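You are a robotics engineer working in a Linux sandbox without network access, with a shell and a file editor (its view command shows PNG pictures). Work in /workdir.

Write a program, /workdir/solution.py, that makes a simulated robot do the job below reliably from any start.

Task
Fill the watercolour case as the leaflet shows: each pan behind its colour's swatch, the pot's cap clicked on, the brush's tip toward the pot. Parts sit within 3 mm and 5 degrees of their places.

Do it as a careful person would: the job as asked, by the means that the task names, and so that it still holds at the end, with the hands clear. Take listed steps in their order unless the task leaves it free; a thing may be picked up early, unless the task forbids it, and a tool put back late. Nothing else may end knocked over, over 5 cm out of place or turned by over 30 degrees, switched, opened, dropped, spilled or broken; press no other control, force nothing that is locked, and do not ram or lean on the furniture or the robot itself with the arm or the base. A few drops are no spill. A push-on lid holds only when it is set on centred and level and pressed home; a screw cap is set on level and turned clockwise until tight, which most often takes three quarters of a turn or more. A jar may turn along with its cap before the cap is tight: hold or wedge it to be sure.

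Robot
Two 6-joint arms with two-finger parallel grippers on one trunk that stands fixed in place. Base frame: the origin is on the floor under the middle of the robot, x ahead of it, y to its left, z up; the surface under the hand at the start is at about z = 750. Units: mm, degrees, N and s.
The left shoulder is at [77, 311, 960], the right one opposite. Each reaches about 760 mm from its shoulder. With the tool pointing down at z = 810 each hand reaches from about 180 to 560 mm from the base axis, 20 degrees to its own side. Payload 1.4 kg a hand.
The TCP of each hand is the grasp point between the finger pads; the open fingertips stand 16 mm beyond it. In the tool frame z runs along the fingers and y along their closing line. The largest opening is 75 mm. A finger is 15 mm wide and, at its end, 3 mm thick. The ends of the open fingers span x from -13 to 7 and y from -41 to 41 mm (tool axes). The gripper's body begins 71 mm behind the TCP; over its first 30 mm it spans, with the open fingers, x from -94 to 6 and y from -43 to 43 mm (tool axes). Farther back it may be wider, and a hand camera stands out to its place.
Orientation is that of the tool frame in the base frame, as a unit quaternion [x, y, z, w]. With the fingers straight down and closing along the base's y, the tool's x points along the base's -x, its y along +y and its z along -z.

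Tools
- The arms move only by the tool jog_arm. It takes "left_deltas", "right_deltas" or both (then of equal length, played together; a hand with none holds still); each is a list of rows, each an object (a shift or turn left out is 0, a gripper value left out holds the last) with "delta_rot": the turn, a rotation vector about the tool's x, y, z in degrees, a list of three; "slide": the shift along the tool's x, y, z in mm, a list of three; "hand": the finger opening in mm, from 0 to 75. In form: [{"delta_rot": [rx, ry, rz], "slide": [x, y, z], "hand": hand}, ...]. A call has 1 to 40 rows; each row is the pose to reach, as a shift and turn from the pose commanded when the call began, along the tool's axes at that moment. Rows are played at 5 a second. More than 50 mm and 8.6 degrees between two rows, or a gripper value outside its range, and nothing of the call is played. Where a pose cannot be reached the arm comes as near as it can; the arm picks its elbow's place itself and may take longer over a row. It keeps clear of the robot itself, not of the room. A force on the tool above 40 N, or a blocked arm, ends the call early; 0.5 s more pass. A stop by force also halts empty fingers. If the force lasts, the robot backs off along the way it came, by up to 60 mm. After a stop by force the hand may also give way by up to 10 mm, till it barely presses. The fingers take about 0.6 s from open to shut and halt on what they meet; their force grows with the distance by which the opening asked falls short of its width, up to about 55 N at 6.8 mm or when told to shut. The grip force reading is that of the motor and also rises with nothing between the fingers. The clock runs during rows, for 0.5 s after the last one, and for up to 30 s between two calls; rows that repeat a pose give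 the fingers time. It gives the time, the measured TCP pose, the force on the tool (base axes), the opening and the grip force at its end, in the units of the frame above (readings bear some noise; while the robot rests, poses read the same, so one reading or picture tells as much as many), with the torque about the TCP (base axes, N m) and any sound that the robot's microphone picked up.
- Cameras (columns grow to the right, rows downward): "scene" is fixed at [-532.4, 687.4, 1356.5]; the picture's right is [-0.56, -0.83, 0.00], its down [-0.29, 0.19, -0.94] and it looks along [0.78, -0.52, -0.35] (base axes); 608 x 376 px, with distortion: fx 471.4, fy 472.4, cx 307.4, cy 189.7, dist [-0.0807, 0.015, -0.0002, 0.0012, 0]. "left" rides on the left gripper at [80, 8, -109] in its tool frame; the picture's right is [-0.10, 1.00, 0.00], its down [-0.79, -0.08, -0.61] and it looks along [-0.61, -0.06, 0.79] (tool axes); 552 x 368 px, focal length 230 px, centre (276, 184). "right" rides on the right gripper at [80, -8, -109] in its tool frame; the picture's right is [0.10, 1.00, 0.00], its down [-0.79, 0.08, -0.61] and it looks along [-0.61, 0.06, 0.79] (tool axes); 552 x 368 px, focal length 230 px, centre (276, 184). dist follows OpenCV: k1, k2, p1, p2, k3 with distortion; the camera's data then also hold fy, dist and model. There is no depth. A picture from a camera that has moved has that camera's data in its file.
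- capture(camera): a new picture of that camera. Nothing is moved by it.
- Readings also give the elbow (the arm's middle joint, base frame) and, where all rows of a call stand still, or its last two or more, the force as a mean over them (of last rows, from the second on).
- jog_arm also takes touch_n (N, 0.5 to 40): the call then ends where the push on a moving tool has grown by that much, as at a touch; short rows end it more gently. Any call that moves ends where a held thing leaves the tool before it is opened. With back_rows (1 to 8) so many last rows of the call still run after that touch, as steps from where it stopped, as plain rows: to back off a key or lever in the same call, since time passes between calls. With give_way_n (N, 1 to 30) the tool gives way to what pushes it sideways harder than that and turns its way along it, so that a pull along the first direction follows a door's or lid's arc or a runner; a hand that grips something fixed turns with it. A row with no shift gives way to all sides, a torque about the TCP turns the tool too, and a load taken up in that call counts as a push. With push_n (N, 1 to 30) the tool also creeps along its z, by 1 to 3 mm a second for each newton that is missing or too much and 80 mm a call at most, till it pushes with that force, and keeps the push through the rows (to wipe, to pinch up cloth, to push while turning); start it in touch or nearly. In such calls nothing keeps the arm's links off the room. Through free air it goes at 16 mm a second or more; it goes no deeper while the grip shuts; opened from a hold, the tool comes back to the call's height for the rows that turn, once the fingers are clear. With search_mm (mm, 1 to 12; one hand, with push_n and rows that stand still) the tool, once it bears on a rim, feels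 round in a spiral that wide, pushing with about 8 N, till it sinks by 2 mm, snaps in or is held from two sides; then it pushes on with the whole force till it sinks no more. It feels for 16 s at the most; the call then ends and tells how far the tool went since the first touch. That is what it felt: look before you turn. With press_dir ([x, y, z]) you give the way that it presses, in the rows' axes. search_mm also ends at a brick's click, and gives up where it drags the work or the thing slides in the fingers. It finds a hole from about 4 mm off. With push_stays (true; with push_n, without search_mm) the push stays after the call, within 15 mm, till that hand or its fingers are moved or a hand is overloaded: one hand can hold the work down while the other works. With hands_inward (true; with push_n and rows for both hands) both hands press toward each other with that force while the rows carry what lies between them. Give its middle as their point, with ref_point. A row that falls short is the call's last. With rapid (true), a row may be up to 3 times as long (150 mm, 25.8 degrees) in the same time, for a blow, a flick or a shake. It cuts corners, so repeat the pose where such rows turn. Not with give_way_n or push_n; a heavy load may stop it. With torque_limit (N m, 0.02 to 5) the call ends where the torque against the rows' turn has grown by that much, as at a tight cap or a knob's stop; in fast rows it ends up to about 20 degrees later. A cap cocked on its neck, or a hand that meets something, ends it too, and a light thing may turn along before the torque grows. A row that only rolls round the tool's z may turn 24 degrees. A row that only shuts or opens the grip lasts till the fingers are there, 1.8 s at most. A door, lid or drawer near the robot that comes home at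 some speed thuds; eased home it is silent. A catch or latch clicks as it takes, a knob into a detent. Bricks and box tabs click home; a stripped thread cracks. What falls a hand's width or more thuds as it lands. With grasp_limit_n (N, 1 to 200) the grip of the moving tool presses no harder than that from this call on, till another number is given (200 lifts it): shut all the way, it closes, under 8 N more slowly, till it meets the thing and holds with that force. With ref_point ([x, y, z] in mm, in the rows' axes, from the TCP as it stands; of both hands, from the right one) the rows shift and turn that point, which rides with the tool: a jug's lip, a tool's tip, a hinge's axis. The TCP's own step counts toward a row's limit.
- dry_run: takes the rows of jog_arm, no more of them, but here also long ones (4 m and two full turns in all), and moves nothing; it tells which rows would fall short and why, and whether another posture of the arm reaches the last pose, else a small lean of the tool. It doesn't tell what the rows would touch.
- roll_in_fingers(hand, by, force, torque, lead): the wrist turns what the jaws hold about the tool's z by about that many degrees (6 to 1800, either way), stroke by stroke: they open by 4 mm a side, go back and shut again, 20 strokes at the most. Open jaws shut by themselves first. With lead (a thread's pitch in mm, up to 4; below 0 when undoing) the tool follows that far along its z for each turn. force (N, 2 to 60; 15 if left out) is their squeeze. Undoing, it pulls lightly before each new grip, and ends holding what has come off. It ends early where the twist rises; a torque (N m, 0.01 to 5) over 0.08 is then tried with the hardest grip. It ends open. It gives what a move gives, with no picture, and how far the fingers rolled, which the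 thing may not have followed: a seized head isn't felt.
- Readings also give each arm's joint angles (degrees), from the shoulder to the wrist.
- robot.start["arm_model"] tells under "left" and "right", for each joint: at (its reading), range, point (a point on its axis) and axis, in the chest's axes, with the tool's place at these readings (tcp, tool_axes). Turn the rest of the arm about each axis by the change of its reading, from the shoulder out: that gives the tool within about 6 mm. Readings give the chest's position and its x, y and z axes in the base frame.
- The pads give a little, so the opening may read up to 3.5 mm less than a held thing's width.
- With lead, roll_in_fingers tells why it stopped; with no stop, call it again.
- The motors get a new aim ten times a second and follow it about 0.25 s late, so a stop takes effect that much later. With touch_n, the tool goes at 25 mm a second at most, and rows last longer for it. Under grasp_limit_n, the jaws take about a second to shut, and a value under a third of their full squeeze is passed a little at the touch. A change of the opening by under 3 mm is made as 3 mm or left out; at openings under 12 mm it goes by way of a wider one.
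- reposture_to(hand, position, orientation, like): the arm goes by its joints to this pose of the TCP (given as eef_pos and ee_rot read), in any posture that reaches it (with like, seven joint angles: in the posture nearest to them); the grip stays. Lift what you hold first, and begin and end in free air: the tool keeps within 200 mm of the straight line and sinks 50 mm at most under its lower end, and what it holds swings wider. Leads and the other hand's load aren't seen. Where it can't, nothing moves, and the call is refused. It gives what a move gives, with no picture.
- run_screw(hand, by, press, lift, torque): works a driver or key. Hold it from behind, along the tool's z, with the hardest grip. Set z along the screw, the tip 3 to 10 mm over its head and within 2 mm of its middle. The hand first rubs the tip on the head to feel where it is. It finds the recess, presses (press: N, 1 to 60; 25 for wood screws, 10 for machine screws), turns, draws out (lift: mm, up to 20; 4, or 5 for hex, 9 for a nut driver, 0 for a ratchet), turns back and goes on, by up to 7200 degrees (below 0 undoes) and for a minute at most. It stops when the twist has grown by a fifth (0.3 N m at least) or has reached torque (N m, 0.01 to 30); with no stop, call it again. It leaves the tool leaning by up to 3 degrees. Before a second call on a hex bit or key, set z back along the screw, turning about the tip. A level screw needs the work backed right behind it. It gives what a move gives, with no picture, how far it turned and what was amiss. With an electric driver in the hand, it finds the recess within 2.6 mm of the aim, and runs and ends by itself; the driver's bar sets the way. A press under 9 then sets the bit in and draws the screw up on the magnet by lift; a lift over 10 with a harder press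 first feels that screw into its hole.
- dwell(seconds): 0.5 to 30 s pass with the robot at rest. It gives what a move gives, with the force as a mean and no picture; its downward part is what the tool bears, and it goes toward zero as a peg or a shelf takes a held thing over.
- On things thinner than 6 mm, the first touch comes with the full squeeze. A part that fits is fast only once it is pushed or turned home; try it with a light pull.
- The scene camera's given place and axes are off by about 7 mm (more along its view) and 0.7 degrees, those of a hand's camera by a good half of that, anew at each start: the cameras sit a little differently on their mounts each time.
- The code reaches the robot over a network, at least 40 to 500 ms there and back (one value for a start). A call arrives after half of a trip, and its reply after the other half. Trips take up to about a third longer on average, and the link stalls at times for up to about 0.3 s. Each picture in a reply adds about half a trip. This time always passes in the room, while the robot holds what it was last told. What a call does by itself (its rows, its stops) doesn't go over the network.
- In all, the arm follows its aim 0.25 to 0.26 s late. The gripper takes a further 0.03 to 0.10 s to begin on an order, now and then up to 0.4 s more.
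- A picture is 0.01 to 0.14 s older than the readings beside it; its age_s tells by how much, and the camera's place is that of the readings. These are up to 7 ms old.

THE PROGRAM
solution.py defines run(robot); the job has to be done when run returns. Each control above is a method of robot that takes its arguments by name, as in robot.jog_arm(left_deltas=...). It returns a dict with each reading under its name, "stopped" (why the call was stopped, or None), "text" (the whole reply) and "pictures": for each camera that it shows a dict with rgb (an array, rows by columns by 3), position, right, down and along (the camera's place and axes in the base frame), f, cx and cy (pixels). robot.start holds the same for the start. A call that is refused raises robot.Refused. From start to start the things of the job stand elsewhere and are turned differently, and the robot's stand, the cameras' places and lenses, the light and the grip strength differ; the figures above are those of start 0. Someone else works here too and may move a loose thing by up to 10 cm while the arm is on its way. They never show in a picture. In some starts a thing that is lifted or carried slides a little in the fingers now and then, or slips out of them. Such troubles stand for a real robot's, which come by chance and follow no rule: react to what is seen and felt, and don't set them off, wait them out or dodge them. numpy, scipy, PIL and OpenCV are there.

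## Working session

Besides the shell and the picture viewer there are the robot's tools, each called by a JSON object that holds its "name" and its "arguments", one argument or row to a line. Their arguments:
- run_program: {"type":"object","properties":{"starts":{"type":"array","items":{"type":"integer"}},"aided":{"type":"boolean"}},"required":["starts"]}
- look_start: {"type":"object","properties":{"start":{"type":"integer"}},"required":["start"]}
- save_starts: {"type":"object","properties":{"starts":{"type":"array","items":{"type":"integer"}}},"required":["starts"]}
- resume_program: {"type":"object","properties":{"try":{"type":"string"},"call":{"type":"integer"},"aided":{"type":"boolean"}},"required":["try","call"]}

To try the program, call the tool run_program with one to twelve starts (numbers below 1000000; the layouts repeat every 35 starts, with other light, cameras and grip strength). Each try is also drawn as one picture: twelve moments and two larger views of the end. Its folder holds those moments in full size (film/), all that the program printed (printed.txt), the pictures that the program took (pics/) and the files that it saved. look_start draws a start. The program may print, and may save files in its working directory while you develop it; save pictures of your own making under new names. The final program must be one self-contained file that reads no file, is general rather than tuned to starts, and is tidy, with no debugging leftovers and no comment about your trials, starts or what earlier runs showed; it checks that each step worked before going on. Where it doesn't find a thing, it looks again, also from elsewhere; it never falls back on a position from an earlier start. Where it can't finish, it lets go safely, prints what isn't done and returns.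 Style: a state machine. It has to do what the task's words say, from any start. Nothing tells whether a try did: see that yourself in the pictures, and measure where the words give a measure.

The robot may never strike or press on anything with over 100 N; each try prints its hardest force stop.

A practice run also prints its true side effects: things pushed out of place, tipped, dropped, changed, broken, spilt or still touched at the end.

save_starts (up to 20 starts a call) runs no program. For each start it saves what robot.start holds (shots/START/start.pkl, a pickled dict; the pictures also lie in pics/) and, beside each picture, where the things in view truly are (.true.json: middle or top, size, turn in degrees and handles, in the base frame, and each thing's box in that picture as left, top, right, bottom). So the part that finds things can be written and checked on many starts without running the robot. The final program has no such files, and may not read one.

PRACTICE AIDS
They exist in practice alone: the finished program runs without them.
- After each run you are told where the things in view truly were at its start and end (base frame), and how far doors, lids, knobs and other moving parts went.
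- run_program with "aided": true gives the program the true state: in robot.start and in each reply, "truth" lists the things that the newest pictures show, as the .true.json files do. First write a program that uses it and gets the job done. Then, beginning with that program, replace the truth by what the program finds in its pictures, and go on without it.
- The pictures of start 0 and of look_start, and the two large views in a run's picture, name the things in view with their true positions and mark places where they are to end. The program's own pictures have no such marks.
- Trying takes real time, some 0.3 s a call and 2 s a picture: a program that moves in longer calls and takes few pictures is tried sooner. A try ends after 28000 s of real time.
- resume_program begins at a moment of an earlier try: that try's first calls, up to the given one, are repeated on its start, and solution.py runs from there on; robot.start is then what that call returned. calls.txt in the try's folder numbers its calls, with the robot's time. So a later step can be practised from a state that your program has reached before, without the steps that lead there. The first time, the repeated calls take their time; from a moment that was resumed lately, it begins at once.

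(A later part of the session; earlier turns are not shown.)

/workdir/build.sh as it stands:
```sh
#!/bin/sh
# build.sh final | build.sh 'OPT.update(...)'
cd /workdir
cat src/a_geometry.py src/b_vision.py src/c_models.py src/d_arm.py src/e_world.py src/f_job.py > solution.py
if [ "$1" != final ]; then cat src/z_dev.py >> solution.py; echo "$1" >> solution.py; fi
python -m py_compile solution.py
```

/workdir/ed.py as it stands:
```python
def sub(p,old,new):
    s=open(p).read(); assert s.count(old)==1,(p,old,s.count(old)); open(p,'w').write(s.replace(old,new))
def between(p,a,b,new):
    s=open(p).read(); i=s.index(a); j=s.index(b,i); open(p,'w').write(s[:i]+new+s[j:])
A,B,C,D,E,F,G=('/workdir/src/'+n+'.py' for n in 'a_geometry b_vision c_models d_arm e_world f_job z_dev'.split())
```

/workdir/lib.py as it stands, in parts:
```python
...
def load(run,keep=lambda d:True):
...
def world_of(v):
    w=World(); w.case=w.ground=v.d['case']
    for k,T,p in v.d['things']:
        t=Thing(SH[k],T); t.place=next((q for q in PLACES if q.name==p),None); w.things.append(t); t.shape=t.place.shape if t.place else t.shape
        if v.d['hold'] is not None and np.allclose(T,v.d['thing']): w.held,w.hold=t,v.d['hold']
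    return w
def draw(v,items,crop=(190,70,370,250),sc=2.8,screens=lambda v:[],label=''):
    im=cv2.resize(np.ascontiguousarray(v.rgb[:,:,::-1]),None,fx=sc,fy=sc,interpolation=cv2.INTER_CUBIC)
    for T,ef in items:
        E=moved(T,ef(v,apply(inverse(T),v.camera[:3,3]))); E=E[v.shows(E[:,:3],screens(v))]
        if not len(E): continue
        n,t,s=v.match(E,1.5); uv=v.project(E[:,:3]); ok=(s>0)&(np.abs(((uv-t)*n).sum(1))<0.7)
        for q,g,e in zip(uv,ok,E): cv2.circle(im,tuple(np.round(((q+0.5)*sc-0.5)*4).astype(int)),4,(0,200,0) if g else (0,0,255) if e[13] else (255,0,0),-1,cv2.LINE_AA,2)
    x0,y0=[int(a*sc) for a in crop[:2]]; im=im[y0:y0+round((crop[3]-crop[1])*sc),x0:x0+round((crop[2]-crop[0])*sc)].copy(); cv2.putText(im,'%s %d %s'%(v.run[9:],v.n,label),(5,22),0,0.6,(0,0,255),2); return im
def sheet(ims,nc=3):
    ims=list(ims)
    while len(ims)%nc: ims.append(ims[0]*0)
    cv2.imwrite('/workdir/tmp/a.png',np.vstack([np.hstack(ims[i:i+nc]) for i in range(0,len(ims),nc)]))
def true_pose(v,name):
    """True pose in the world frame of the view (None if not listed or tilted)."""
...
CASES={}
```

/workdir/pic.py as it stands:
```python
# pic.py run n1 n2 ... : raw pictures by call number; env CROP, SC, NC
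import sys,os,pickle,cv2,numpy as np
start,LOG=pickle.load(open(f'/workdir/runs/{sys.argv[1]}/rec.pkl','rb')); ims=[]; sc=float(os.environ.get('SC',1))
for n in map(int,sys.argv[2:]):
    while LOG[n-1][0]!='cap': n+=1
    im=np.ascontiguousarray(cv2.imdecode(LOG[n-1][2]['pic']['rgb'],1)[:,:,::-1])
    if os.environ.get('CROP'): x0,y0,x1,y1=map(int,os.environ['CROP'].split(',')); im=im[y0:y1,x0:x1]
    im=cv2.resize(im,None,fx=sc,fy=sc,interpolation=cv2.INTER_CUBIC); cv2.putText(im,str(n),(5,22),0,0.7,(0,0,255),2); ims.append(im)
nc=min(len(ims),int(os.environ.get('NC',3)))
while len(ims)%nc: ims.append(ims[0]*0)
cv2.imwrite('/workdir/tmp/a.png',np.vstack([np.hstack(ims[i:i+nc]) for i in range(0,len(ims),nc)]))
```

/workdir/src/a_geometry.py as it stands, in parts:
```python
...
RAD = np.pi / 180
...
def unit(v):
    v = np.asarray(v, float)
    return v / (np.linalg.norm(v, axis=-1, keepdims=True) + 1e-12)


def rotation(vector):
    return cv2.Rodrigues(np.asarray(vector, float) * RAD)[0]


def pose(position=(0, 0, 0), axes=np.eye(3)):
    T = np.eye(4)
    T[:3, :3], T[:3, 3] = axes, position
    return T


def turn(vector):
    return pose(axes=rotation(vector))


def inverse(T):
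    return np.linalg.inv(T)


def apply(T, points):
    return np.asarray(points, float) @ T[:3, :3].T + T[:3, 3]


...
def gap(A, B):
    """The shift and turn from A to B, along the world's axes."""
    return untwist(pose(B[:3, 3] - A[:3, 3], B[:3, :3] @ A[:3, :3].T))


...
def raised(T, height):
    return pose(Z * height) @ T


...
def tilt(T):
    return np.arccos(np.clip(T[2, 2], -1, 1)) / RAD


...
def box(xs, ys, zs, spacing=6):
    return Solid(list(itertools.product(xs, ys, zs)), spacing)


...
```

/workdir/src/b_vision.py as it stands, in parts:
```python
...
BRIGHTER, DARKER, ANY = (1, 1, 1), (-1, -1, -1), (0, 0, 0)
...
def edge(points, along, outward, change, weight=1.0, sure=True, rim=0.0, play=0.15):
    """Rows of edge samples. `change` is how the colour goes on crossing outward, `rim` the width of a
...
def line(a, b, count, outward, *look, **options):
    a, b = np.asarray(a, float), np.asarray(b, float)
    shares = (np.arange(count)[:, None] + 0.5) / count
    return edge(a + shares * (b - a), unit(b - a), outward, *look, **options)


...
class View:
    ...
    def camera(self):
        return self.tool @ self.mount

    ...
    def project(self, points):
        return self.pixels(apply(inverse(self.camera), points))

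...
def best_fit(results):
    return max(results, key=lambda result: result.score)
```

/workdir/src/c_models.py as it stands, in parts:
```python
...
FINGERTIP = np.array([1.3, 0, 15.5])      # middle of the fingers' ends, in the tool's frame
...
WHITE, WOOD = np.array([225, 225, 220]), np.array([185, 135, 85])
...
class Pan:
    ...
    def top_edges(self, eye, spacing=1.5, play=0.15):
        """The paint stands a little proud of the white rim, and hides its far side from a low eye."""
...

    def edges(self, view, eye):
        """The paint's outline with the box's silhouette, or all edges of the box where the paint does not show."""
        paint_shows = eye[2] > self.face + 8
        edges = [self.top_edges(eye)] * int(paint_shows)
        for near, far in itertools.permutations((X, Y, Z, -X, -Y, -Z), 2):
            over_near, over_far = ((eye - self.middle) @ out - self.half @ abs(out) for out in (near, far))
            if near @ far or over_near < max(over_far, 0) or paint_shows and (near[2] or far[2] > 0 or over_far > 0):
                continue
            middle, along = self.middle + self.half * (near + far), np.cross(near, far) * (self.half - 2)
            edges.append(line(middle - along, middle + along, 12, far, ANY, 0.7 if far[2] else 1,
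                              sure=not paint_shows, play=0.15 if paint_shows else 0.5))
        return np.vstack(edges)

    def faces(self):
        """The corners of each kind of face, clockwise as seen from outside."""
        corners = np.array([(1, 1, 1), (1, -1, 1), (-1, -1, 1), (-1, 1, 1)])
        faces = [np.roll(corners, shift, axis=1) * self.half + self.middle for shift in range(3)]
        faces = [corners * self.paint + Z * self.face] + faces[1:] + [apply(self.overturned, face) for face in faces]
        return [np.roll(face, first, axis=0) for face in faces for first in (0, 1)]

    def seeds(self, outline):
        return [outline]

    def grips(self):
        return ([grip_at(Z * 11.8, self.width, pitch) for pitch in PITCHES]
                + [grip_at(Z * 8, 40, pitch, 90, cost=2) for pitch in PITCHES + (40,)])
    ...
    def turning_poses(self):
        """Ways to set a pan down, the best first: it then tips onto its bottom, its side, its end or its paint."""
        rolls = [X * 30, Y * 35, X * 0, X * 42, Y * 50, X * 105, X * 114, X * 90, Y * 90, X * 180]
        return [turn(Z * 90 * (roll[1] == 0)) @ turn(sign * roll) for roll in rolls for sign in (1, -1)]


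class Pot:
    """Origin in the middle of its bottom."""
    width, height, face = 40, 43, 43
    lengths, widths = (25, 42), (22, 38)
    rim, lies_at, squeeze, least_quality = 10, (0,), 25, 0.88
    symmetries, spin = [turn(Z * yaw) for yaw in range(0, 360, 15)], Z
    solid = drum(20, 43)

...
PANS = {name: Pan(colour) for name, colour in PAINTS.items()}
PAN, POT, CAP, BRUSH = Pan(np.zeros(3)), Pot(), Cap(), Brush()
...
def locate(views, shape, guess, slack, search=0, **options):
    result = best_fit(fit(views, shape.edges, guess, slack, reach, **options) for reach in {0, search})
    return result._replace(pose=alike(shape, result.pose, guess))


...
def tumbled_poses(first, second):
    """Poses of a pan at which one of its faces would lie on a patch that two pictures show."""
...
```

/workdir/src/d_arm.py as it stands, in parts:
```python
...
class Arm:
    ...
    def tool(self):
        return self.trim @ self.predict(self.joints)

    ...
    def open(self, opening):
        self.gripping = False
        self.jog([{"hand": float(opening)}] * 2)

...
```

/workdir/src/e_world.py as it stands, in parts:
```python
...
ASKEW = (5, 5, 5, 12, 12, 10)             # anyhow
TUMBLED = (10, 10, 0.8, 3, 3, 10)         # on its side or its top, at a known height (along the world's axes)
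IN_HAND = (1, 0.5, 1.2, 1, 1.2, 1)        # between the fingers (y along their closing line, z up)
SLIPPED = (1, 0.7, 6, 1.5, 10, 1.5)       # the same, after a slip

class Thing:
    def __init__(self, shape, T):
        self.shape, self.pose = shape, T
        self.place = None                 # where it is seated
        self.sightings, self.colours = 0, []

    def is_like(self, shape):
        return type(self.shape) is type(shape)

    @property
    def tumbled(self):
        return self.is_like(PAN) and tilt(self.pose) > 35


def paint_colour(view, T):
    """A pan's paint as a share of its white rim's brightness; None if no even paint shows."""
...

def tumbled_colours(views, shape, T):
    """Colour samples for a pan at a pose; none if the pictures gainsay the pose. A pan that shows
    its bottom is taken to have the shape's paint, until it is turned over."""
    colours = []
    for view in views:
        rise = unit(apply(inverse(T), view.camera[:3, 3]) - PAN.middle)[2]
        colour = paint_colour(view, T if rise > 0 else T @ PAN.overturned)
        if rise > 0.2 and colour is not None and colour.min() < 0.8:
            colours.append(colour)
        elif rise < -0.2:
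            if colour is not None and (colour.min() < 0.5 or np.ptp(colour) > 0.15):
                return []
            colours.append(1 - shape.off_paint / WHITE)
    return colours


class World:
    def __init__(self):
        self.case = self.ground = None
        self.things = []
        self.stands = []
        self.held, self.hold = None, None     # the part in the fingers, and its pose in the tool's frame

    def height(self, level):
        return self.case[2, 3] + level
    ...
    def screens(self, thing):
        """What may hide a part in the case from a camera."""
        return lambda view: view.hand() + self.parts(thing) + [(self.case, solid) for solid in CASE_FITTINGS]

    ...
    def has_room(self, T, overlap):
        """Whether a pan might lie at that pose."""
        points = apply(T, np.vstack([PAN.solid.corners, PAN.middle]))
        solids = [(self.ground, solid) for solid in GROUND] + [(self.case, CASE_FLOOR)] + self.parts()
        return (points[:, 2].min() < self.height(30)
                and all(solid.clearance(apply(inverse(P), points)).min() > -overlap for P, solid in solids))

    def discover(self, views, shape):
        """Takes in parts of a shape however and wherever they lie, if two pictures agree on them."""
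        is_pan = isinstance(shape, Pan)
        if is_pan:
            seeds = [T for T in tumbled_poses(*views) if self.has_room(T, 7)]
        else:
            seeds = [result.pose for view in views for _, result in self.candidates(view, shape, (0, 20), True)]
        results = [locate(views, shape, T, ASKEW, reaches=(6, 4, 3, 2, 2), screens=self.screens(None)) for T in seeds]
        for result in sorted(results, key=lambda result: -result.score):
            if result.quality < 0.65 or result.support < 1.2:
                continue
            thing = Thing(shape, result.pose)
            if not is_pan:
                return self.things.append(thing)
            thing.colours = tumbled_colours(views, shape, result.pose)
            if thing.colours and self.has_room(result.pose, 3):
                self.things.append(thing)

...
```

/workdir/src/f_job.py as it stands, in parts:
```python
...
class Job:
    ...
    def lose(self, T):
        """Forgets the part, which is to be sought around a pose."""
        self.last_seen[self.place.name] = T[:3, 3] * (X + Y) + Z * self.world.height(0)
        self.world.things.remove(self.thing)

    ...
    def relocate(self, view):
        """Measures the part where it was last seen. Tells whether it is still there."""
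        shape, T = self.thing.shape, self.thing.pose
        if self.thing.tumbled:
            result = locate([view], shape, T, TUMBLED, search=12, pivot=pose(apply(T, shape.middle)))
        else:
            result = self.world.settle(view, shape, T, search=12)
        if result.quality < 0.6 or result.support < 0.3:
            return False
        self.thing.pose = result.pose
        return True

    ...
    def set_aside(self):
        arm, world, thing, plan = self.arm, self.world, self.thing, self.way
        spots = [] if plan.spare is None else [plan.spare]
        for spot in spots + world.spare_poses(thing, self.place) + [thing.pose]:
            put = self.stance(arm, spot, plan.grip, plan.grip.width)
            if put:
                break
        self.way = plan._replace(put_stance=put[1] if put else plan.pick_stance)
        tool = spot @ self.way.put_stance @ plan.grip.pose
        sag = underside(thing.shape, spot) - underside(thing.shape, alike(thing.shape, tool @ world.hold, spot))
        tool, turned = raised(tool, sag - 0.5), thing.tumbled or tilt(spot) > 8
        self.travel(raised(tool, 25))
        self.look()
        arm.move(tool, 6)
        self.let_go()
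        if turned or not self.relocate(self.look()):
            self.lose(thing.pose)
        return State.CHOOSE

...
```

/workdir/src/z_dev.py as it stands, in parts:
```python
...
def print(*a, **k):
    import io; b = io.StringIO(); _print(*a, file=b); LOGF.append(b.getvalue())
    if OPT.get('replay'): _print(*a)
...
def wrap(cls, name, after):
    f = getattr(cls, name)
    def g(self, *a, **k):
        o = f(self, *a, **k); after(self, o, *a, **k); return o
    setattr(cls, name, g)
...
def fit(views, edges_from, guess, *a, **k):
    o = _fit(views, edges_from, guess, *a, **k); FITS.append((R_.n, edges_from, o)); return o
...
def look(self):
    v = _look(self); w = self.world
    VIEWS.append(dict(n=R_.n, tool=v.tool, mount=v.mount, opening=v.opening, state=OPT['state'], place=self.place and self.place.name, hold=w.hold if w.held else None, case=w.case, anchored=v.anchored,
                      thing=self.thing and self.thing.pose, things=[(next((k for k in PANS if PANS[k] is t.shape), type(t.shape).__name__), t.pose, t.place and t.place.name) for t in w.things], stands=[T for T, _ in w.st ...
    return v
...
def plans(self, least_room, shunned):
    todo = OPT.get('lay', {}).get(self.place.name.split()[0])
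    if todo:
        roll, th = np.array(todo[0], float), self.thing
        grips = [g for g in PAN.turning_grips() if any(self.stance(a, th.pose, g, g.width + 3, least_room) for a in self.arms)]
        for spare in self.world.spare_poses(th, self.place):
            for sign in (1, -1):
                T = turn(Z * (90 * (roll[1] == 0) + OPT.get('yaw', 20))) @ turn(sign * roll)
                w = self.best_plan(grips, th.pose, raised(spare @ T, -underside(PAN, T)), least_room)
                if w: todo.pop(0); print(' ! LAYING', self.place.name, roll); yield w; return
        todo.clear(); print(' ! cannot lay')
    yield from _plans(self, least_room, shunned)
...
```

{"name": "run_program", "arguments": {
  "starts": [82,83],
  "aided": true
}}

```text
start 82: the program ran to its end; ended at 292 s after 171 calls; force stops 0; side effects: none; picture: runs/017_start82/film.png
truly, at the start (base frame, mm): yellow paint pan middle [520.0, -295.0, 769.0], turned -93.0 degrees; beige paint pan middle [450.0, 147.0, 769.0], turned 61.0 degrees; orange paint pan middle [440.0, -429.0, 769.0], turned -87.0 degrees; red paint pan middle [520.0, 229.0, 769.0], turned -83.0 degrees; pink paint pan middle [440.0, 95.0, 769.0], turned -100.0 degrees; purple paint pan middle [520.0, -362.0, 769.0], turned -82.0 degrees; blue paint pan middle [520.0, 162.0, 769.0], turned -94.0 degrees; teal paint pan middle [520.0, -429.0, 769.0], turned -92.0 degrees; green paint pan middle [440.0, -295.0, 769.0], turned -88.0 degrees; brown paint pan middle [520.0, 95.0, 769.0], turned -84.0 degrees; grey paint pan middle [440.0, -362.0, 769.0], turned -98.0 degrees; black paint pan middle [440.0, 229.0, 769.0], turned -99.0 degrees; water pot middle [610.0, -324.0, 782.0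], turned -1.0 degrees; mop brush middle [620.0, 157.0, 778.0], turned 55.0 degrees; pot cap middle [610.0, -400.0, 767.0], turned -90.0 degrees; blue t-shirt middle [392.0, 691.0, 760.0], its own corners (two of the hem, then the upper outer ends) [[192.0, 842.0, 752.0], [215.0, 530.0, 752.0], [505.0, 479.0, 754.0], [489.0, 864.0, 751.0]], the middle of its top edge [500.0, 691.0, 752.0], 56% lying open
truly, at the end (base frame, mm): yellow paint pan middle [545.0, 13.0, 777.0], turned -90.0 degrees; beige paint pan middle [544.0, -19.0, 777.0], turned -90.0 degrees; orange paint pan middle [544.0, -52.0, 777.0], turned -90.0 degrees; red paint pan middle [520.0, 229.0, 769.0], turned -83.0 degrees; pink paint pan middle [440.0, 95.0, 769.0], turned -100.0 degrees; purple paint pan middle [520.0, -362.0, 769.0], turned -82.0 degrees; blue paint pan middle [520.0, 162.0, 769.0], turned -94.0 degrees; teal paint pan middle [520.0, -429.0, 769.0], turned -92.0 degrees; green paint pan middle [440.0, -295.0, 769.0], turned -88.0 degrees; brown paint pan middle [520.0, 95.0, 769.0], turned -84.0 degrees; grey paint pan middle [440.0, -362.0, 769.0], turned -98.0 degrees; black paint pan middle [440.0, 229.0, 769.0], turned -99.0 degrees; water pot middle [610.0, -324.0, 782.0], turned -1.0 degrees; mop brush middle [620.0, 157.0, 778.0], turned 45.0 degrees; pot cap middle [610.0, -400.0, 767.0], turned -90.0 degrees; blue t-shirt middle [392.0, 691.0, 760.0], its own corners (two of the hem, then the upper outer ends) [[192.0, 842.0, 752.0], [215.0, 530.0, 752.0], [505.0, 479.0, 754.0], [489.0, 864.0, 751.0]], the middle of its top edge [500.0, 691.0, 752.0], 56% lying open
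Not done: red pan, pink pan, purple pan, blue pan, teal pan, green pan, brown pan, grey pan, black pan, water pot, pot cap, brush
calls 171 pics 67 cpu 28 troubles 0

start 83: the program ran to its end; ended at 1085 s after 426 calls; force stops 0; side effects: none; picture: runs/017_start83/film.png
truly, at the start (base frame, mm): yellow paint pan middle [520.0, -195.0, 769.0], turned -93.0 degrees; beige paint pan middle [440.0, 262.0, 769.0], turned -89.0 degrees; orange paint pan middle [455.0, -315.0, 769.0], turned 74.0 degrees; red paint pan middle [507.0, 312.0, 769.0], turned -73.0 degrees; pink paint pan middle [440.0, 195.0, 769.0], turned -100.0 degrees; purple paint pan middle [520.0, -262.0, 769.0], turned -82.0 degrees; blue paint pan middle [520.0, 262.0, 769.0], turned -94.0 degrees; teal paint pan middle [520.0, -329.0, 769.0], turned -92.0 degrees; green paint pan middle [445.0, -209.0, 769.0], turned -99.0 degrees; brown paint pan middle [520.0, 195.0, 769.0], turned -84.0 degrees; grey paint pan middle [440.0, -262.0, 769.0], turned -98.0 degrees; black paint pan middle [440.0, 329.0, 769.0], turned -99.0 degrees; water pot middle [610.0, -215.0, 782.0], turned -90.0 degrees; mop brush middle [620.0, 257.0, 778.0], turned 53.0 degrees; pot cap middle [610.0, -300.0, 767.0], turned -90.0 degrees; watercolour case middle [520.0, 0.0, 775.0], turned -90.0 degrees
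truly, at the end (base frame, mm): yellow paint pan middle [351.0, -1.0, 763.0], turned 21.0 degrees; beige paint pan middle [544.0, 81.0, 777.0], turned 90.0 degrees; orange paint pan middle [544.0, 49.0, 777.0], turned 91.0 degrees; red paint pan middle [507.0, 312.0, 769.0], turned -73.0 degrees; pink paint pan middle [440.0, 195.0, 769.0], turned -100.0 degrees; purple paint pan middle [520.0, -262.0, 769.0], turned -82.0 degrees; blue paint pan middle [520.0, 262.0, 769.0], turned -94.0 degrees; teal paint pan middle [520.0, -329.0, 769.0], turned -92.0 degrees; green paint pan middle [445.0, -209.0, 769.0], turned -99.0 degrees; brown paint pan middle [520.0, 195.0, 769.0], turned -84.0 degrees; grey paint pan middle [440.0, -262.0, 769.0], turned -98.0 degrees; black paint pan middle [440.0, 329.0, 769.0], turned -99.0 degrees; water pot middle [610.0, -215.0, 782.0], turned -90.0 degrees; mop brush middle [620.0, 257.0, 778.0], turned 42.0 degrees; pot cap middle [610.0, -300.0, 767.0], turned -90.0 degrees
Not done: yellow pan, red pan, pink pan, purple pan, blue pan, teal pan, green pan, brown pan, grey pan, black pan, water pot, pot cap, brush
calls 426 pics 175 cpu 94 troubles 0
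```

```bash
cd /workdir && for s in 82 83; do echo "### $s"; grep "^ ! \|^== PLAN\|^[a-z_]*: \|FAILED\|^no way" runs/017_start$s/log.txt | cut -c1-170 | head -44; done
```

```text
### 82
 ! cannot lay
== PLAN yellow pan right cost 4.0 pitch 29 open 41  cpu 2.4
 ! LAYING beige pan [72.  0.  0.]
== PLAN beige pan left cost 1.3 pitch 48 open 54 SPARE t0>72 w40 cpu 0.8
 ! searched beige pan [-146 115 -5 -59 -86 83] true ([366.0, 12.0, 763.0], 22.0, 90) err[0.1 0.2 0.8] TILT90
 ! LAYING beige pan [150.   0.   0.]
== PLAN beige pan left cost 1.0 pitch 112 open 54 SPARE t92>150 w40 cpu 0.5
 ! searched beige pan [-170 105 -19 0 0 116] true ([349.0, 4.0, 759.0], 25.0, 0) err[0.5 0.7 0.0]
== PLAN beige pan right cost 4.1 pitch 24 open 41  cpu 0.6
 ! cannot lay
== PLAN orange pan right cost 4.2 pitch 18 open 41  cpu 2.1
### 83
 ! LAYING yellow pan [72.  0.  0.]
== PLAN yellow pan right cost 1.2 pitch 24 open 54 SPARE t0>72 w40 cpu 1.2
 ! searched yellow pan None true ([351.0, -1.0, 763.0], 21.0, 90) None
 ! searched yellow pan None true ([351.0, -1.0, 763.0], 21.0, 90) None
 ! searched yellow pan None true ([351.0, -1.0, 763.0], 21.0, 90) None
 ! searched yellow pan None true ([351.0, -1.0, 763.0], 21.0, 90) None
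 ! LAYING beige pan [72.  0.  0.]
== PLAN beige pan left cost 1.6 pitch 48 open 54 SPARE t0>72 w40 cpu 0.8
 ! searched beige pan [-141 82 -4 79 -55 -54] true ([371.0, 79.0, 763.0], 21.0, 90) err[0.0 0.0 1.3] TILT90
 ! LAYING beige pan [150.   0.   0.]
== PLAN beige pan left cost 1.0 pitch 112 open 54 SPARE t91>150 w40 cpu 0.6
 ! searched beige pan [-166 72 -19 0 0 112] true ([353.0, 72.0, 759.0], 21.0, 0) err[1.4 0.2 0.0]
== PLAN beige pan left cost 2.4 pitch 18 open 41  cpu 0.5
 ! cannot lay
== PLAN orange pan right cost 6.3 pitch 34 open 41  cpu 1.8
put: the case is not where it was
   #388 none q0.47 s0.20 RELOC FAILED [-165.9 73.4 -8.7 0.4] t23 q0.08/0.07 fz-4.7 err[-4.4 -13.7 9.1]
 ! searched orange pan [-157 87 -19 0 0 149] true ([362.0, 87.0, 759.0], 60.0, 0) err[1.1 0.3 0.0]
== PLAN orange pan left cost 4.0 pitch 18 open 41  cpu 0.5
```

```bash
cd /workdir && grep -n -A8 "SEARCH beige" runs/017_start83/log.txt | cut -c1-150 | head -24; grep -n -A4 -m1 "SEARCH yellow" runs/017_start83/log.txt | cut -c1-150; grep -n -A26 -m1 "PLAN orange" runs/017_start83/log.txt | cut -c1-170
```

```text
156:== SEARCH beige pan #304 t 841.7
157-   #306 A1.7 q0.80 s0.54
158-   #308 A1.8 q0.85 s0.54
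159- ! searched beige pan [-141 82 -4 79 -55 -54] true ([371.0, 79.0, 763.0], 21.0, 90) err[0.0 0.0 1.3] TILT90
160- ! LAYING beige pan [150.   0.   0.]
161-== PLAN beige pan left cost 1.0 pitch 112 open 54 SPARE t91>150 w40 cpu 0.6
162-== PICK beige pan #308 t 851.8
163-   #310 A2.1 q0.92 s0.28 reloc [-140.8 82.2 -3.9 -52.7] t91 q1.00/0.91 fz-5.5 miss [3.6 -1.2 45.5] err[-0.2 0.0 1.5] TILT90
164-   #312 A1.0 q0.91 s0.19 reloc [-140.2 82.4 -3.0 -50.9] t96 q0.95/0.88 fz-5.5 miss [0.3 -1.0 15.4] err[0.4 0.2 1.6] TILT90
--
167:== SEARCH beige pan #322 t 880.9
168-   #324 A0.8 q0.80 s0.56
169- ! searched beige pan [-166 72 -19 0 0 112] true ([353.0, 72.0, 759.0], 21.0, 0) err[1.4 0.2 0.0]
170-== PLAN beige pan left cost 2.4 pitch 18 open 41  cpu 0.5
171-== PICK beige pan #324 t 885.8
172-   #326 A1.7 q0.74 s0.34 reloc [-166.0 72.5 -18.5 111.5] t0 q1.00/0.89 fz-18.4 miss [-1.4 0.6 46.0] err[1.0 0.5 0.1]
173-   #328 A1.8 q0.74 s0.26 reloc [-165.9 72.7 -19.0 111.6] t0 q1.00/0.87 fz-19.4 miss [-1.0 -1.3 15.9] err[1.1 0.7 -0.4]
174-   #330 A0.8 q0.72 s0.20 reloc [-166.0 72.5 -19.0 111.8] t0 q0.97/0.86 fz-19.3 miss [0.5 0.1 1.2] err[1.0 0.5 -0.4]
175-   #332 A0.7 q0.73 s0.22 hold [0.1 1.1 0.0] q0.97/0.80 w 26.3 err[1.4 -0.1 -1.3]
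42:== SEARCH yellow pan #54 t 116.4
43-   #58 A1.5 q0.90 s0.65
44-   #60 A2.2 q0.85 s0.46
45-   #62 A0.7 q0.89 s0.64
46-   #64 A1.0 q0.88 s0.63
193:== PLAN orange pan right cost 6.3 pitch 34 open 41  cpu 1.8
194-== PICK orange pan #363 t 946.0
195-   #367 A1.6 q0.88 s0.12 reloc [-62.8 -313.7 -9.3 164.1] t0 q1.00/0.78 fz-10.1 miss [-1.7 -1.8 49.7] err[2.2 1.3 -0.7]
196-   #369 none q0.86 s0.05 reloc [-60.5 -316.0 -10.5 163.9] t0 q1.00/0.81 fz-10.6 miss [-1.9 -1.7 18.4] err[4.4 -1.0 -1.9]
197-   #371 none q0.90 s0.03 reloc [-60.9 -315.9 -10.0 164.0] t0 q1.00/0.76 fz-10.1 miss [0.3 0.5 -0.7] err[4.1 -0.9 -1.4]
198-   #373 none q0.90 s0.03 hold [0.9 -0.1 -0.3] q1.00/0.69 w 26.3 err[4.1 -1.3 -2.5]
199-== PUT orange pan #374 t 973.5
200-   #376 A2.0 q0.96 s0.44 hold [1.0 -0.1 -0.4] q1.00/0.76 at [-1.2 0.5 28.1 0.0 0.1 0.2] err[-0.2 0.4 -0.3]
201-   #378 A0.7 q0.96 s0.41 SLIP [3.5 9.4 -23.4] q0.94/0.87 at [-6.4 0.1 -0.3 0.7 23.2 0.0] err[-1.9 -0.1 -8.5]
202-put: the case is not where it was
203-== RECOVER orange pan #380 t 985.0
204-== SET_ASIDE orange pan #381 t 987.8
205-   #388 none q0.47 s0.20 RELOC FAILED [-165.9 73.4 -8.7 0.4] t23 q0.08/0.07 fz-4.7 err[-4.4 -13.7 9.1]
206-== SEARCH orange pan #388 t 999.6
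207-   #392 A1.1 q0.85 s0.45
208- ! searched orange pan [-157 87 -19 0 0 149] true ([362.0, 87.0, 759.0], 60.0, 0) err[1.1 0.3 0.0]
209-== PLAN orange pan left cost 4.0 pitch 18 open 41  cpu 0.5
210-== PICK orange pan #392 t 1013.8
211-   #394 none q0.54 s0.17 reloc [-155.9 86.7 -18.8 150.5] t1 q1.00/0.91 fz-18.6 miss [-0.3 0.5 45.9] err[2.0 -0.2 -0.2]
212-   #396 none q0.61 s0.15 reloc [-156.3 86.5 -19.3 150.2] t0 q1.00/0.89 fz-19.6 miss [0.2 -1.1 16.7] err[1.7 -0.5 -0.7]
213-   #398 none q0.58 s0.11 reloc [-156.8 86.2 -19.6 150.0] t0 q0.97/0.87 fz-19.7 miss [-0.1 -0.4 -0.3] err[1.2 -0.8 -1.0]
214-   #400 none q0.61 s0.12 hold [0.2 -0.4 -0.2] q0.97/0.78 w 26.3 err[1.5 -1.7 -1.1]
215-== PUT orange pan #401 t 1032.3
216-   #403 A1.8 q0.95 s0.42 hold [0.5 -0.3 -1.0] q0.93/0.79 at [-1.1 -2.1 28.1 -0.2 0.9 -0.8] err[0.0 -0.2 -0.3]
217-   #405 A0.8 q0.95 s0.43 hold [0.8 -0.5 -1.1] q0.93/0.77 at [0.0 1.5 8.3 0.1 0.2 0.0] err[-1.0 0.4 -0.1]
218-   #407 A1.1 q0.95 s0.43 hold [0.9 -0.5 -1.1] q0.93/0.78 at [0.1 1.3 8.5 0.1 0.2 0.1] err[-0.9 0.3 0.1]
219-   #409 A0.8 q0.95 s0.41 hold [0.3 -0.8 0.0] q0.92/0.76 at [2.5 0.2 10.5 0.0 -1.2 0.3] err[-0.7 0.2 0.1]
```

```bash
cd /workdir && SC=0.75 python pic.py 017_start83 58 60 306 308 378 380
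```

```text
(no output)
```

View /workdir/tmp/a.png

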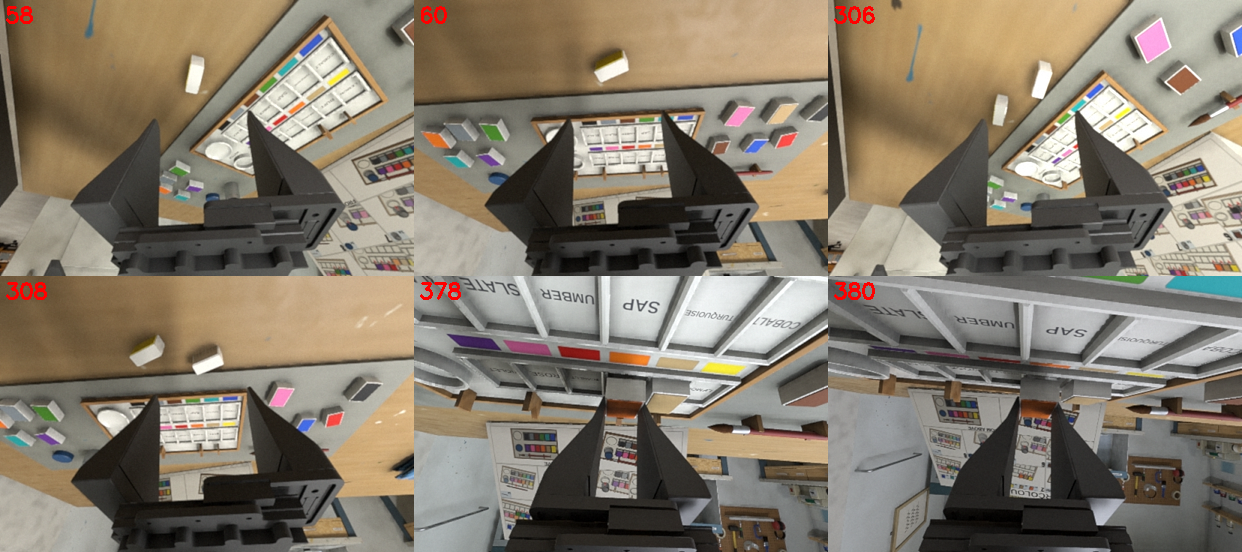

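```bash
cd /workdir && cat > tmp/d5.py <<'EOF'
exec(open('/workdir/lib.py').read())
def centre(v,t):
    c=CASES[v.run]; C=pose((*c['centre'][:2],768.6),rotation(Z*(c['yaw']+90)))
    return apply(v.d['case']@inverse(C),t['centre'])
ims=[]
for run,a,b,name in (('017_start83',58,60,'yellow'),('017_start83',62,64,'yellow'),('017_start83',306,308,'beige')):
    V=load(run,lambda d:d['n'] in (a,b)); views=[V[a],V[b]]; true_pose(V[a],'brush'); w=world_of(V[a]); w.held=None; shape=PANS[name]
    c=centre(V[a],next(t for t in V[a].truth if name in t['name']))
    seeds=[T for T in tumbled_poses(*views) if np.linalg.norm(apply(T,PAN.middle)-c)<15]; print(a,b,'seeds',len(seeds),[w.has_room(T,7) for T in seeds])
    res=sorted([locate(views, shape, T, ASKEW, reaches=(6, 4, 3, 2, 2), screens=w.screens(None)) for T in seeds],key=lambda r:-r.score); seen=[]
    for r in res:
        if any(r.pose[:3,2]@z>0.9 for z in seen): continue
        seen.append(r.pose[:3,2])
        rises=[unit(apply(inverse(r.pose), v.camera[:3, 3]) - PAN.middle)[2] for v in views]
        print('   q%.2f s%.2f sc%.2f'%r[1:],'z',r.pose[:3,2],'err %.1f'%np.linalg.norm(apply(r.pose,PAN.middle)-c),np.round(rises,2),[paint_colour(v,r.pose if x>0 else r.pose@PAN.overturned) for v,x in zip(views,rises)],w.has_room(r.pose,3))
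    for v in views:
        u=v.project(c).astype(int); ims.append(draw(v,[(res[0].pose,shape.edges)] if res else [],crop=(u[0]-40,u[1]-40,u[0]+40,u[1]+40),sc=3.75))
V=load('017_start83',lambda d:d['n'] in (376,378))
for v in V.values(): ims.append(draw(v,[(v.tool@v.d['hold'],PANS['orange'].edges)],crop=(240,115,320,195),sc=3.75))
sheet(ims,4)
EOF
OMP_NUM_THREADS=1 timeout 550 python tmp/d5.py
```

```text
58 60 seeds 12 [True, True, True, True, True, True, True, True, True, True, True, True]
   q0.90 s1.81 sc0.78 z [0.93 0.36 0.03] err 1.5 [-0.03 -0.33] [array([1.07, 1.02, 0.78], dtype=float32), array([0.66, 0.52, 0.09], dtype=float32)] True
   q0.86 s1.73 sc0.74 z [-0.93 -0.36 -0.04] err 2.1 [0.03 0.33] [array([1.09, 1.03, 0.75], dtype=float32), array([0.62, 0.49, 0.08], dtype=float32)] True
62 64 seeds 14 [True, False, False, True, False, False, False, True, False, False, True, False, False, False]
   q0.67 s0.03 sc0.92 z [-0.94 -0.35 -0.01] err 1.3 [0.23 0.4 ] [array([0.7 , 0.56, 0.16], dtype=float32), array([0.74, 0.58, 0.1 ], dtype=float32)] False
   q0.96 s0.47 sc0.91 z [0.92 0.38 0.06] err 1.6 [-0.17 -0.36] [array([0.97, 0.78, 0.2 ], dtype=float32), array([1.17, 0.93, 0.15], dtype=float32)] False
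   q0.53 s0.57 sc0.47 z [-0.84 -0.29 -0.46] err 5.7 [-0.16 -0.02] [None, array([1.  , 0.97, 0.95], dtype=float32)] False
306 308 seeds 10 [True, True, True, True, True, True, True, True, True, True]
   q0.78 s1.46 sc0.69 z [-0.94 -0.33 -0.02] err 1.3 [0.16 0.45] [array([0.87, 0.74, 0.57], dtype=float32), array([0.59, 0.49, 0.38], dtype=float32)] True
   q0.72 s1.28 sc0.63 z [0.92 0.39 0.05] err 1.3 [-0.11 -0.41] [None, array([0.61, 0.52, 0.41], dtype=float32)] True
```

View /workdir/tmp/a.png

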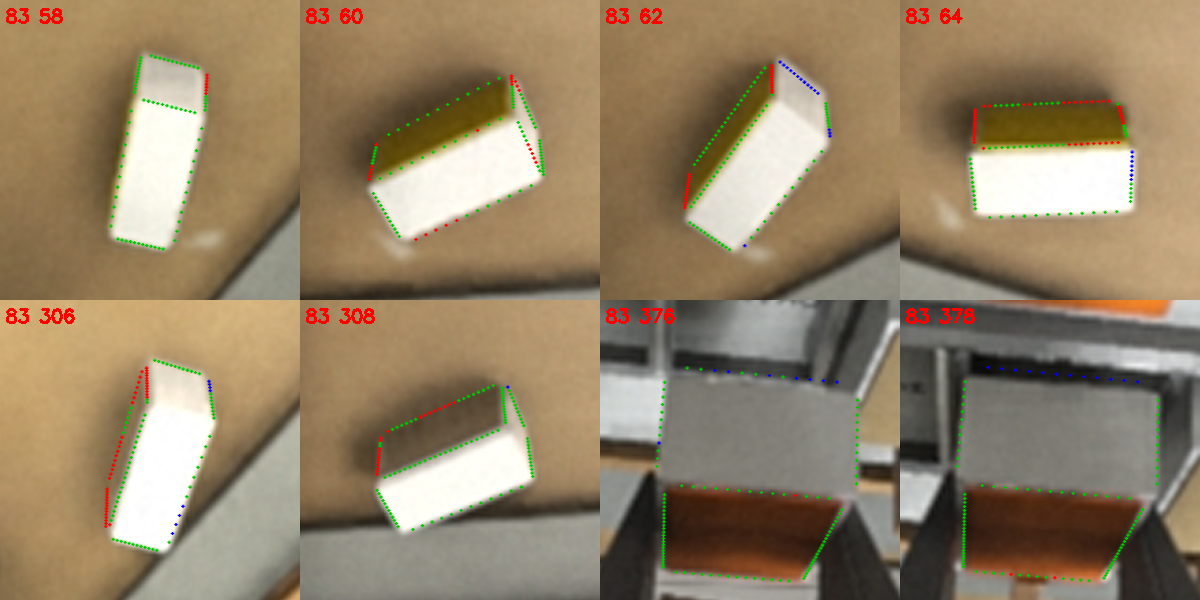

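```bash
cd /workdir && cat > tmp/d6.py <<'EOF'
exec(open('/workdir/lib.py').read())
V=load('017_start83',lambda d:d['n'] in (373,376,378,380)); ims=[]
v=V[378]; shape=PANS['orange']; up_x,_,up_z=v.tool[2,:3]
pinch = v.tool @ pose(FINGERTIP - 4 * Z, rotation(Y * np.arctan2(up_x, up_z) / RAD)); hold=v.d['hold']
for swing,slack,search in [(0,IN_HAND,0)]+[(s,SLIPPED,16) for s in (0,7,-7,16,-16)]:
    g=pinch @ turn(Y * swing) @ inverse(pinch) @ v.tool @ hold
    r=locate([v],shape,g,slack,search=search,reaches=(6,4,3,2,2)[not search:],pivot=pinch,screens=lambda v:[])
    eye=apply(inverse(r.pose),v.camera[:3,3])
    print(swing,'q%.2f s%.2f sc%.2f'%r[1:],gap(v.tool@hold,r.pose),'eye',eye); ims.append(draw(v,[(r.pose,shape.edges)],crop=(240,115,320,195),sc=2.5))
sheet(ims,6); a=cv2.imread('/workdir/tmp/a.png'); os.system('cd /workdir; SC=0.5435 NC=4 python pic.py 017_start83 310 314 318 324'); b=cv2.imread('/workdir/tmp/a.png')
cv2.imwrite('/workdir/tmp/a.png',np.vstack([a,cv2.resize(b,(a.shape[1],b.shape[0]))]))
EOF
OMP_NUM_THREADS=1 timeout 550 python tmp/d6.py; sed -n 161,167p runs/017_start83/log.txt
```

```text
0 q0.99 s0.99 sc0.77 [-0.5  -0.03  0.07  0.11  0.32 -0.01] eye [-126.62   -9.43   62.04]
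0 q0.99 s0.99 sc0.77 [-0.53 -0.02  0.07  0.14  0.36  0.  ] eye [-126.63   -9.37   61.97]
7 q0.99 s0.99 sc0.78 [-0.6  -0.    0.11  0.19  0.39  0.03] eye [-126.59   -9.27   61.87]
-7 q0.99 s0.99 sc0.77 [-0.48 -0.03  0.06  0.12  0.33  0.  ] eye [-126.64   -9.39   62.04]
16 q0.80 s0.80 sc0.75 [-6.26 -0.07 -6.95 -0.71 23.28  0.41] eye [-138.34   -9.13   16.33]
-16 q0.47 s0.47 sc0.48 [  1.83   0.09  -2.92   0.44 -11.3    0.09] eye [-113.25   -8.75   89.72]
== PLAN beige pan left cost 1.0 pitch 112 open 54 SPARE t91>150 w40 cpu 0.6
== PICK beige pan #308 t 851.8
   #310 A2.1 q0.92 s0.28 reloc [-140.8 82.2 -3.9 -52.7] t91 q1.00/0.91 fz-5.5 miss [3.6 -1.2 45.5] err[-0.2 0.0 1.5] TILT90
   #312 A1.0 q0.91 s0.19 reloc [-140.2 82.4 -3.0 -50.9] t96 q0.95/0.88 fz-5.5 miss [0.3 -1.0 15.4] err[0.4 0.2 1.6] TILT90
   #314 A0.8 q0.92 s0.16 reloc [-140.7 82.1 -3.9 -51.5] t94 q0.74/0.72 fz-5.5 miss [-0.7 0.2 -0.7] err[-0.1 -0.2 1.2] TILT90
== SET_ASIDE beige pan #316 t 869.3
== SEARCH beige pan #322 t 880.9
```

View /workdir/tmp/a.png

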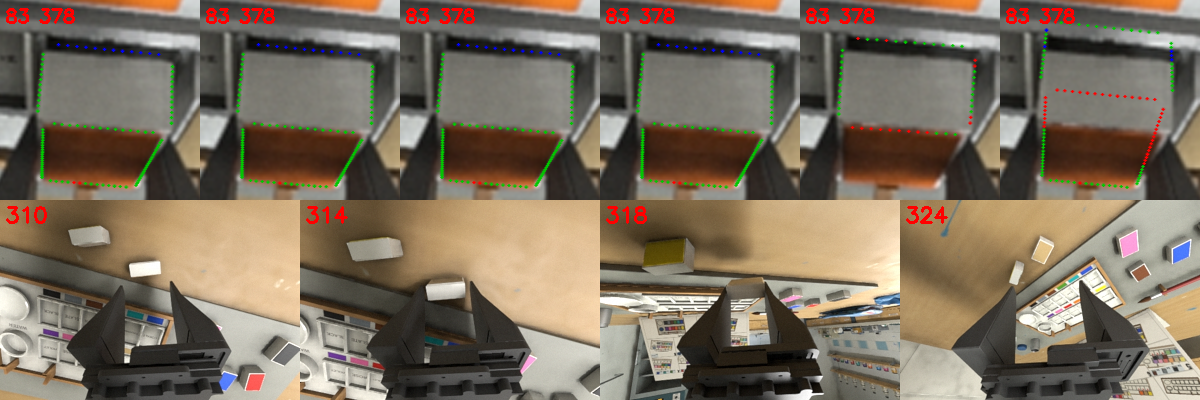

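```bash
cd /workdir && python - <<'EOF'
import pickle
start,LOG=pickle.load(open('runs/017_start83/rec.pkl','rb'))
for n in range(292,325):
    l=LOG[n-1]
    if l[0]=='cap': print(n,[(t['centre'],t['yaw'],t['tilt']) for t in l[2]['truth'] if 'beige' in t['name']])
    else:
        r=l[1].get('left_deltas') or l[1].get('right_deltas'); print(n,'jog',len(r),r[-1].get('hand'),l[2]['left_grip_width'],l[2]['left_eef_pos'],l[2].get('heard'))
EOF
CROP=200,90,360,210 SC=2.5 python pic.py 017_start83 299 314 318
```

```text
292 [([440.0, 262.0, 769.0], -89.0, 0)]
293 jog 3 None 54.0 [440.3, 266.5, 779.6] None
294 [([440.0, 262.0, 769.0], -89.0, 0)]
295 jog 3 0.0 39.6 [439.9, 266.7, 778.9] None
296 [([440.0, 262.0, 769.0], -89.0, 0)]
297 jog 6 None 39.6 [440.2, 266.9, 812.6] None
298 jog 24 None 39.6 [384.3, 130.7, 803.7] None
299 jog 10 None 39.6 [375.4, 77.8, 801.5] None
300 [([372.0, 78.0, 794.0], 22.0, 72)]
301 jog 7 None 39.6 [372.3, 77.5, 776.3] None
302 jog 2 42.800000000000004 42.5 [371.9, 77.3, 775.6] None
303 jog 5 None 42.5 [372.2, 76.9, 792.5] None
304 jog 3 60.0 59.6 [379.8, 79.2, 811.0] None
305 jog 20 75.0 74.7 [342.0, 88.0, 892.3] None
306 [([371.0, 79.0, 763.0], 21.0, 90)]
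307 jog 15 75.0 74.7 [333.8, 70.2, 893.0] None
308 [([371.0, 79.0, 763.0], 21.0, 90)]
309 jog 12 54.0 53.6 [390.3, 86.3, 818.2] None
310 [([371.0, 79.0, 763.0], 21.0, 90)]
311 jog 4 54.0 53.6 [377.5, 81.0, 791.6] None
312 [([371.0, 79.0, 763.0], 21.0, 90)]
313 jog 4 None 53.6 [371.5, 77.3, 777.4] None
314 [([371.0, 79.0, 763.0], 21.0, 90)]
315 jog 3 0.0 39.6 [371.8, 77.5, 778.0] None
316 jog 7 None 39.6 [372.9, 76.8, 821.9] None
317 jog 14 None 39.6 [346.6, 68.8, 802.5] None
318 [([356.0, 76.0, 790.0], 22.0, 36)]
319 jog 7 None 39.6 [350.4, 67.7, 777.4] None
320 jog 2 42.800000000000004 42.5 [350.4, 67.6, 777.5] None
321 jog 5 None 42.5 [350.0, 68.1, 793.8] None
322 jog 3 60.0 59.6 [338.4, 63.3, 808.9] None
323 jog 18 75.0 74.7 [344.7, 84.4, 893.7] None
324 [([353.0, 72.0, 759.0], 21.0, 0)]
```

View /workdir/tmp/a.png

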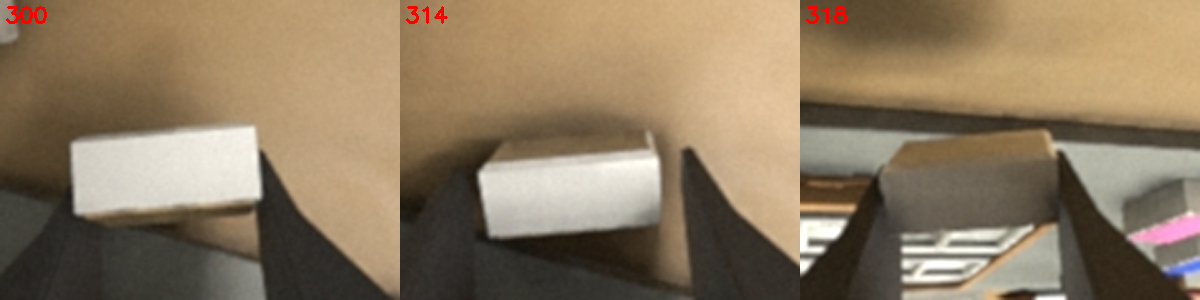

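```bash
cd /workdir && python - <<'EOF'
from ed import *
between(C,'''    def edges(self, view, eye):
        """The paint's outline with''','    def faces(self)','''    def edges(self, view, eye):
        edges, facing = [self.top_edges(eye)], lambda out: eye @ out > self.half @ abs(out)
        for out in filter(facing, (X, Y, -X, -Y)):
            middle, across = self.half * out, np.cross(Z, out)
            along = across * (self.half - 2)
            edges.append(line(middle - along, middle + along, 12, -Z, ANY, 0.7, sure=False))
            for side in (across, -across):
                if not facing(side):
                    corner = middle + self.half * side
                    edges.append(line(corner + 2 * Z, corner + 16 * Z, 12, side, ANY, sure=False))
        return np.vstack(edges)

    def tumbled_edges(self, view, eye):
        """The edges of a pan that may turn its paint away, and is then a plain box."""
        if eye[2] > self.face + 0.3 * np.hypot(*eye[:2]):
            return self.edges(view, eye)
        edges = []
        for near, far in itertools.permutations((X, Y, Z, -X, -Y, -Z), 2):
            over_near, over_far = ((eye - self.middle) @ out - self.half @ abs(out) for out in (near, far))
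            if near @ far == 0 and over_near > max(over_far, 0):
                middle, along = self.middle + self.half * (near + far), np.cross(near, far) * (self.half - 2)
                edges.append(line(middle - along, middle + along, 12, far, ANY, play=0.5))
        return np.vstack(edges)

''')
sub(C,'''for roll in rolls for sign in (1, -1)]
''','''for roll in rolls for sign in (1, -1)]

    def at_rest(self, T):
        """The pose into which a pan tips that is set down on an edge."""
        down = -T[2, :3]
        axis = np.abs(down / self.half).argmax()
        pivot = apply(T, self.middle + self.half * np.sign(down.round(1)))
        tipping = Rotation.align_vectors([-Z], [T[:3, axis] * np.sign(down[axis])])[0]
        return pose(pivot, tipping.as_matrix()) @ pose(-pivot) @ T
''')
between(E,'def tumbled_colours','class World:','''def tumbled_colours(views, shape, T):
    """Colour samples for a pan at a pose; none if the pictures gainsay the pose. Paint that does
    not face up is taken to be the shape's, until the pan is turned over."""
    colours = []
    for view in views:
        rise = unit(apply(inverse(T), view.camera[:3, 3]) - PAN.middle)[2]
        colour = paint_colour(view, T if rise > 0 else T @ PAN.overturned)
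        white = colour is not None and colour.min() > 0.75
        if abs(rise) > 0.2 and colour is not None:
            if white == (rise > 0):
                return []
            colours.append(colour if tilt(T) < TUMBLED_TILT else 1 - shape.off_paint / WHITE)
    return colours


''')
sub(E,'tilt(self.pose) > 35','tilt(self.pose) > TUMBLED_TILT')
sub(E,'''

class Thing:''','''TUMBLED_TILT = 35


class Thing:''')
sub(E,'''        results = [locate(views, shape, T, ASKEW, reaches=(6, 4, 3, 2, 2), screens=self.screens(None)) for T in seeds]
''','''        edges = shape.tumbled_edges if is_pan else shape.edges
        results = [fit(views, edges, T, ASKEW, reaches=(6, 4, 3, 2, 2), screens=self.screens(None)) for T in seeds]
''')
sub(F,'''            result = locate([view], shape, T, TUMBLED, search=12, pivot=pose(apply(T, shape.middle)))
''','''            result = best_fit(fit([view], shape.tumbled_edges, T, TUMBLED, search, pivot=pose(apply(T, shape.middle)))
                              for search in (0, 12))
''')
sub(F,'''        tool, turned = raised(tool, sag - 0.5), thing.tumbled or tilt(spot) > 8
''','''        tool, turned = raised(tool, sag - 0.5), thing.tumbled or thing.is_like(PAN) and tilt(spot) > 8
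''')
sub(F,'''        if turned or not self.relocate(self.look()):
''','''        if turned:
            thing.pose = PAN.at_rest(spot)
        if not thing.tumbled and (turned or not self.relocate(self.look())):
''')
sub(G,"if w: todo.pop(0); print(' ! LAYING', self.place.name, roll); yield w; return","if w: todo.pop(0); print(' ! LAYING', self.place.name, roll); OPT['forget'] = not todo; yield w; return")
open(G,'a').write('''def forget_(s, o):
    if OPT.pop('forget', 0) and s.thing in s.world.things: s.lose(s.thing.pose); s.tries[s.place.name] = 1
wrap(Job, 'set_aside', forget_)
''')
EOF
OMP_NUM_THREADS=1 timeout 550 python tmp/d2.py 2>&1 | head -90; ./build.sh 'OPT.update(only=["yellow","beige","red","pink","blue","black"],yaw=10,lay=dict(yellow=[(66,0,0)],beige=[(66,0,0)],red=[(66,0,0),(140,0,0)],pink=[(0,75,0)],blue=[(66,0,0),(140,0,0)],black=[(66,0,0)]))'
```

```text
016_start80 75 79 yellow t 20 base 167 0.4s
     tilt  21 yellow 0.42 yellow paint pan t20 err 1.5
016_start80 75 81 yellow t 20 base 197 0.1s
016_start80 232 393 orange t 180 base 61 0.3s
     tilt 177 orange 0.00 orange paint pan t180 err 1.3
016_start80 280 393 orange t 180 base 55 0.1s
016_start81 54 56 yellow t 20 base 119 1.2s
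     tilt  22 yellow 0.82 yellow paint pan t20 err 0.7
016_start81 56 58 yellow t 20 base 78 0.6s
     tilt  21 yellow 0.82 yellow paint pan t20 err 0.6
016_start81 143 181 yellow t 0 base 139 1.1s
016_start81 181 183 orange t 0 base 66 1.3s
     tilt   1 orange 0.53 orange paint pan t0 err 0.9
016_start81 225 486 red t 180 base 54 1.4s
016_start81 225 503 red t 180 base 71 1.0s
016_start81 443 456 purple t 19 base 35 0.4s
     tilt  19 purple 0.45 purple paint pan t19 err 2.8
016_start81 443 536 purple t 19 base 106 0.8s
016_start81 536 538 teal t 55 base 100 1.6s
     tilt  20 purple 0.41 purple paint pan t19 err 0.3
     tilt  57 teal 0.03 teal paint pan t55 err 1.3
016_start81 538 553 teal t 55 base 80 0.9s
     tilt  55 teal 0.03 teal paint pan t55 err 0.9
     tilt  20 purple 1.03 purple paint pan t19 err 0.1
```

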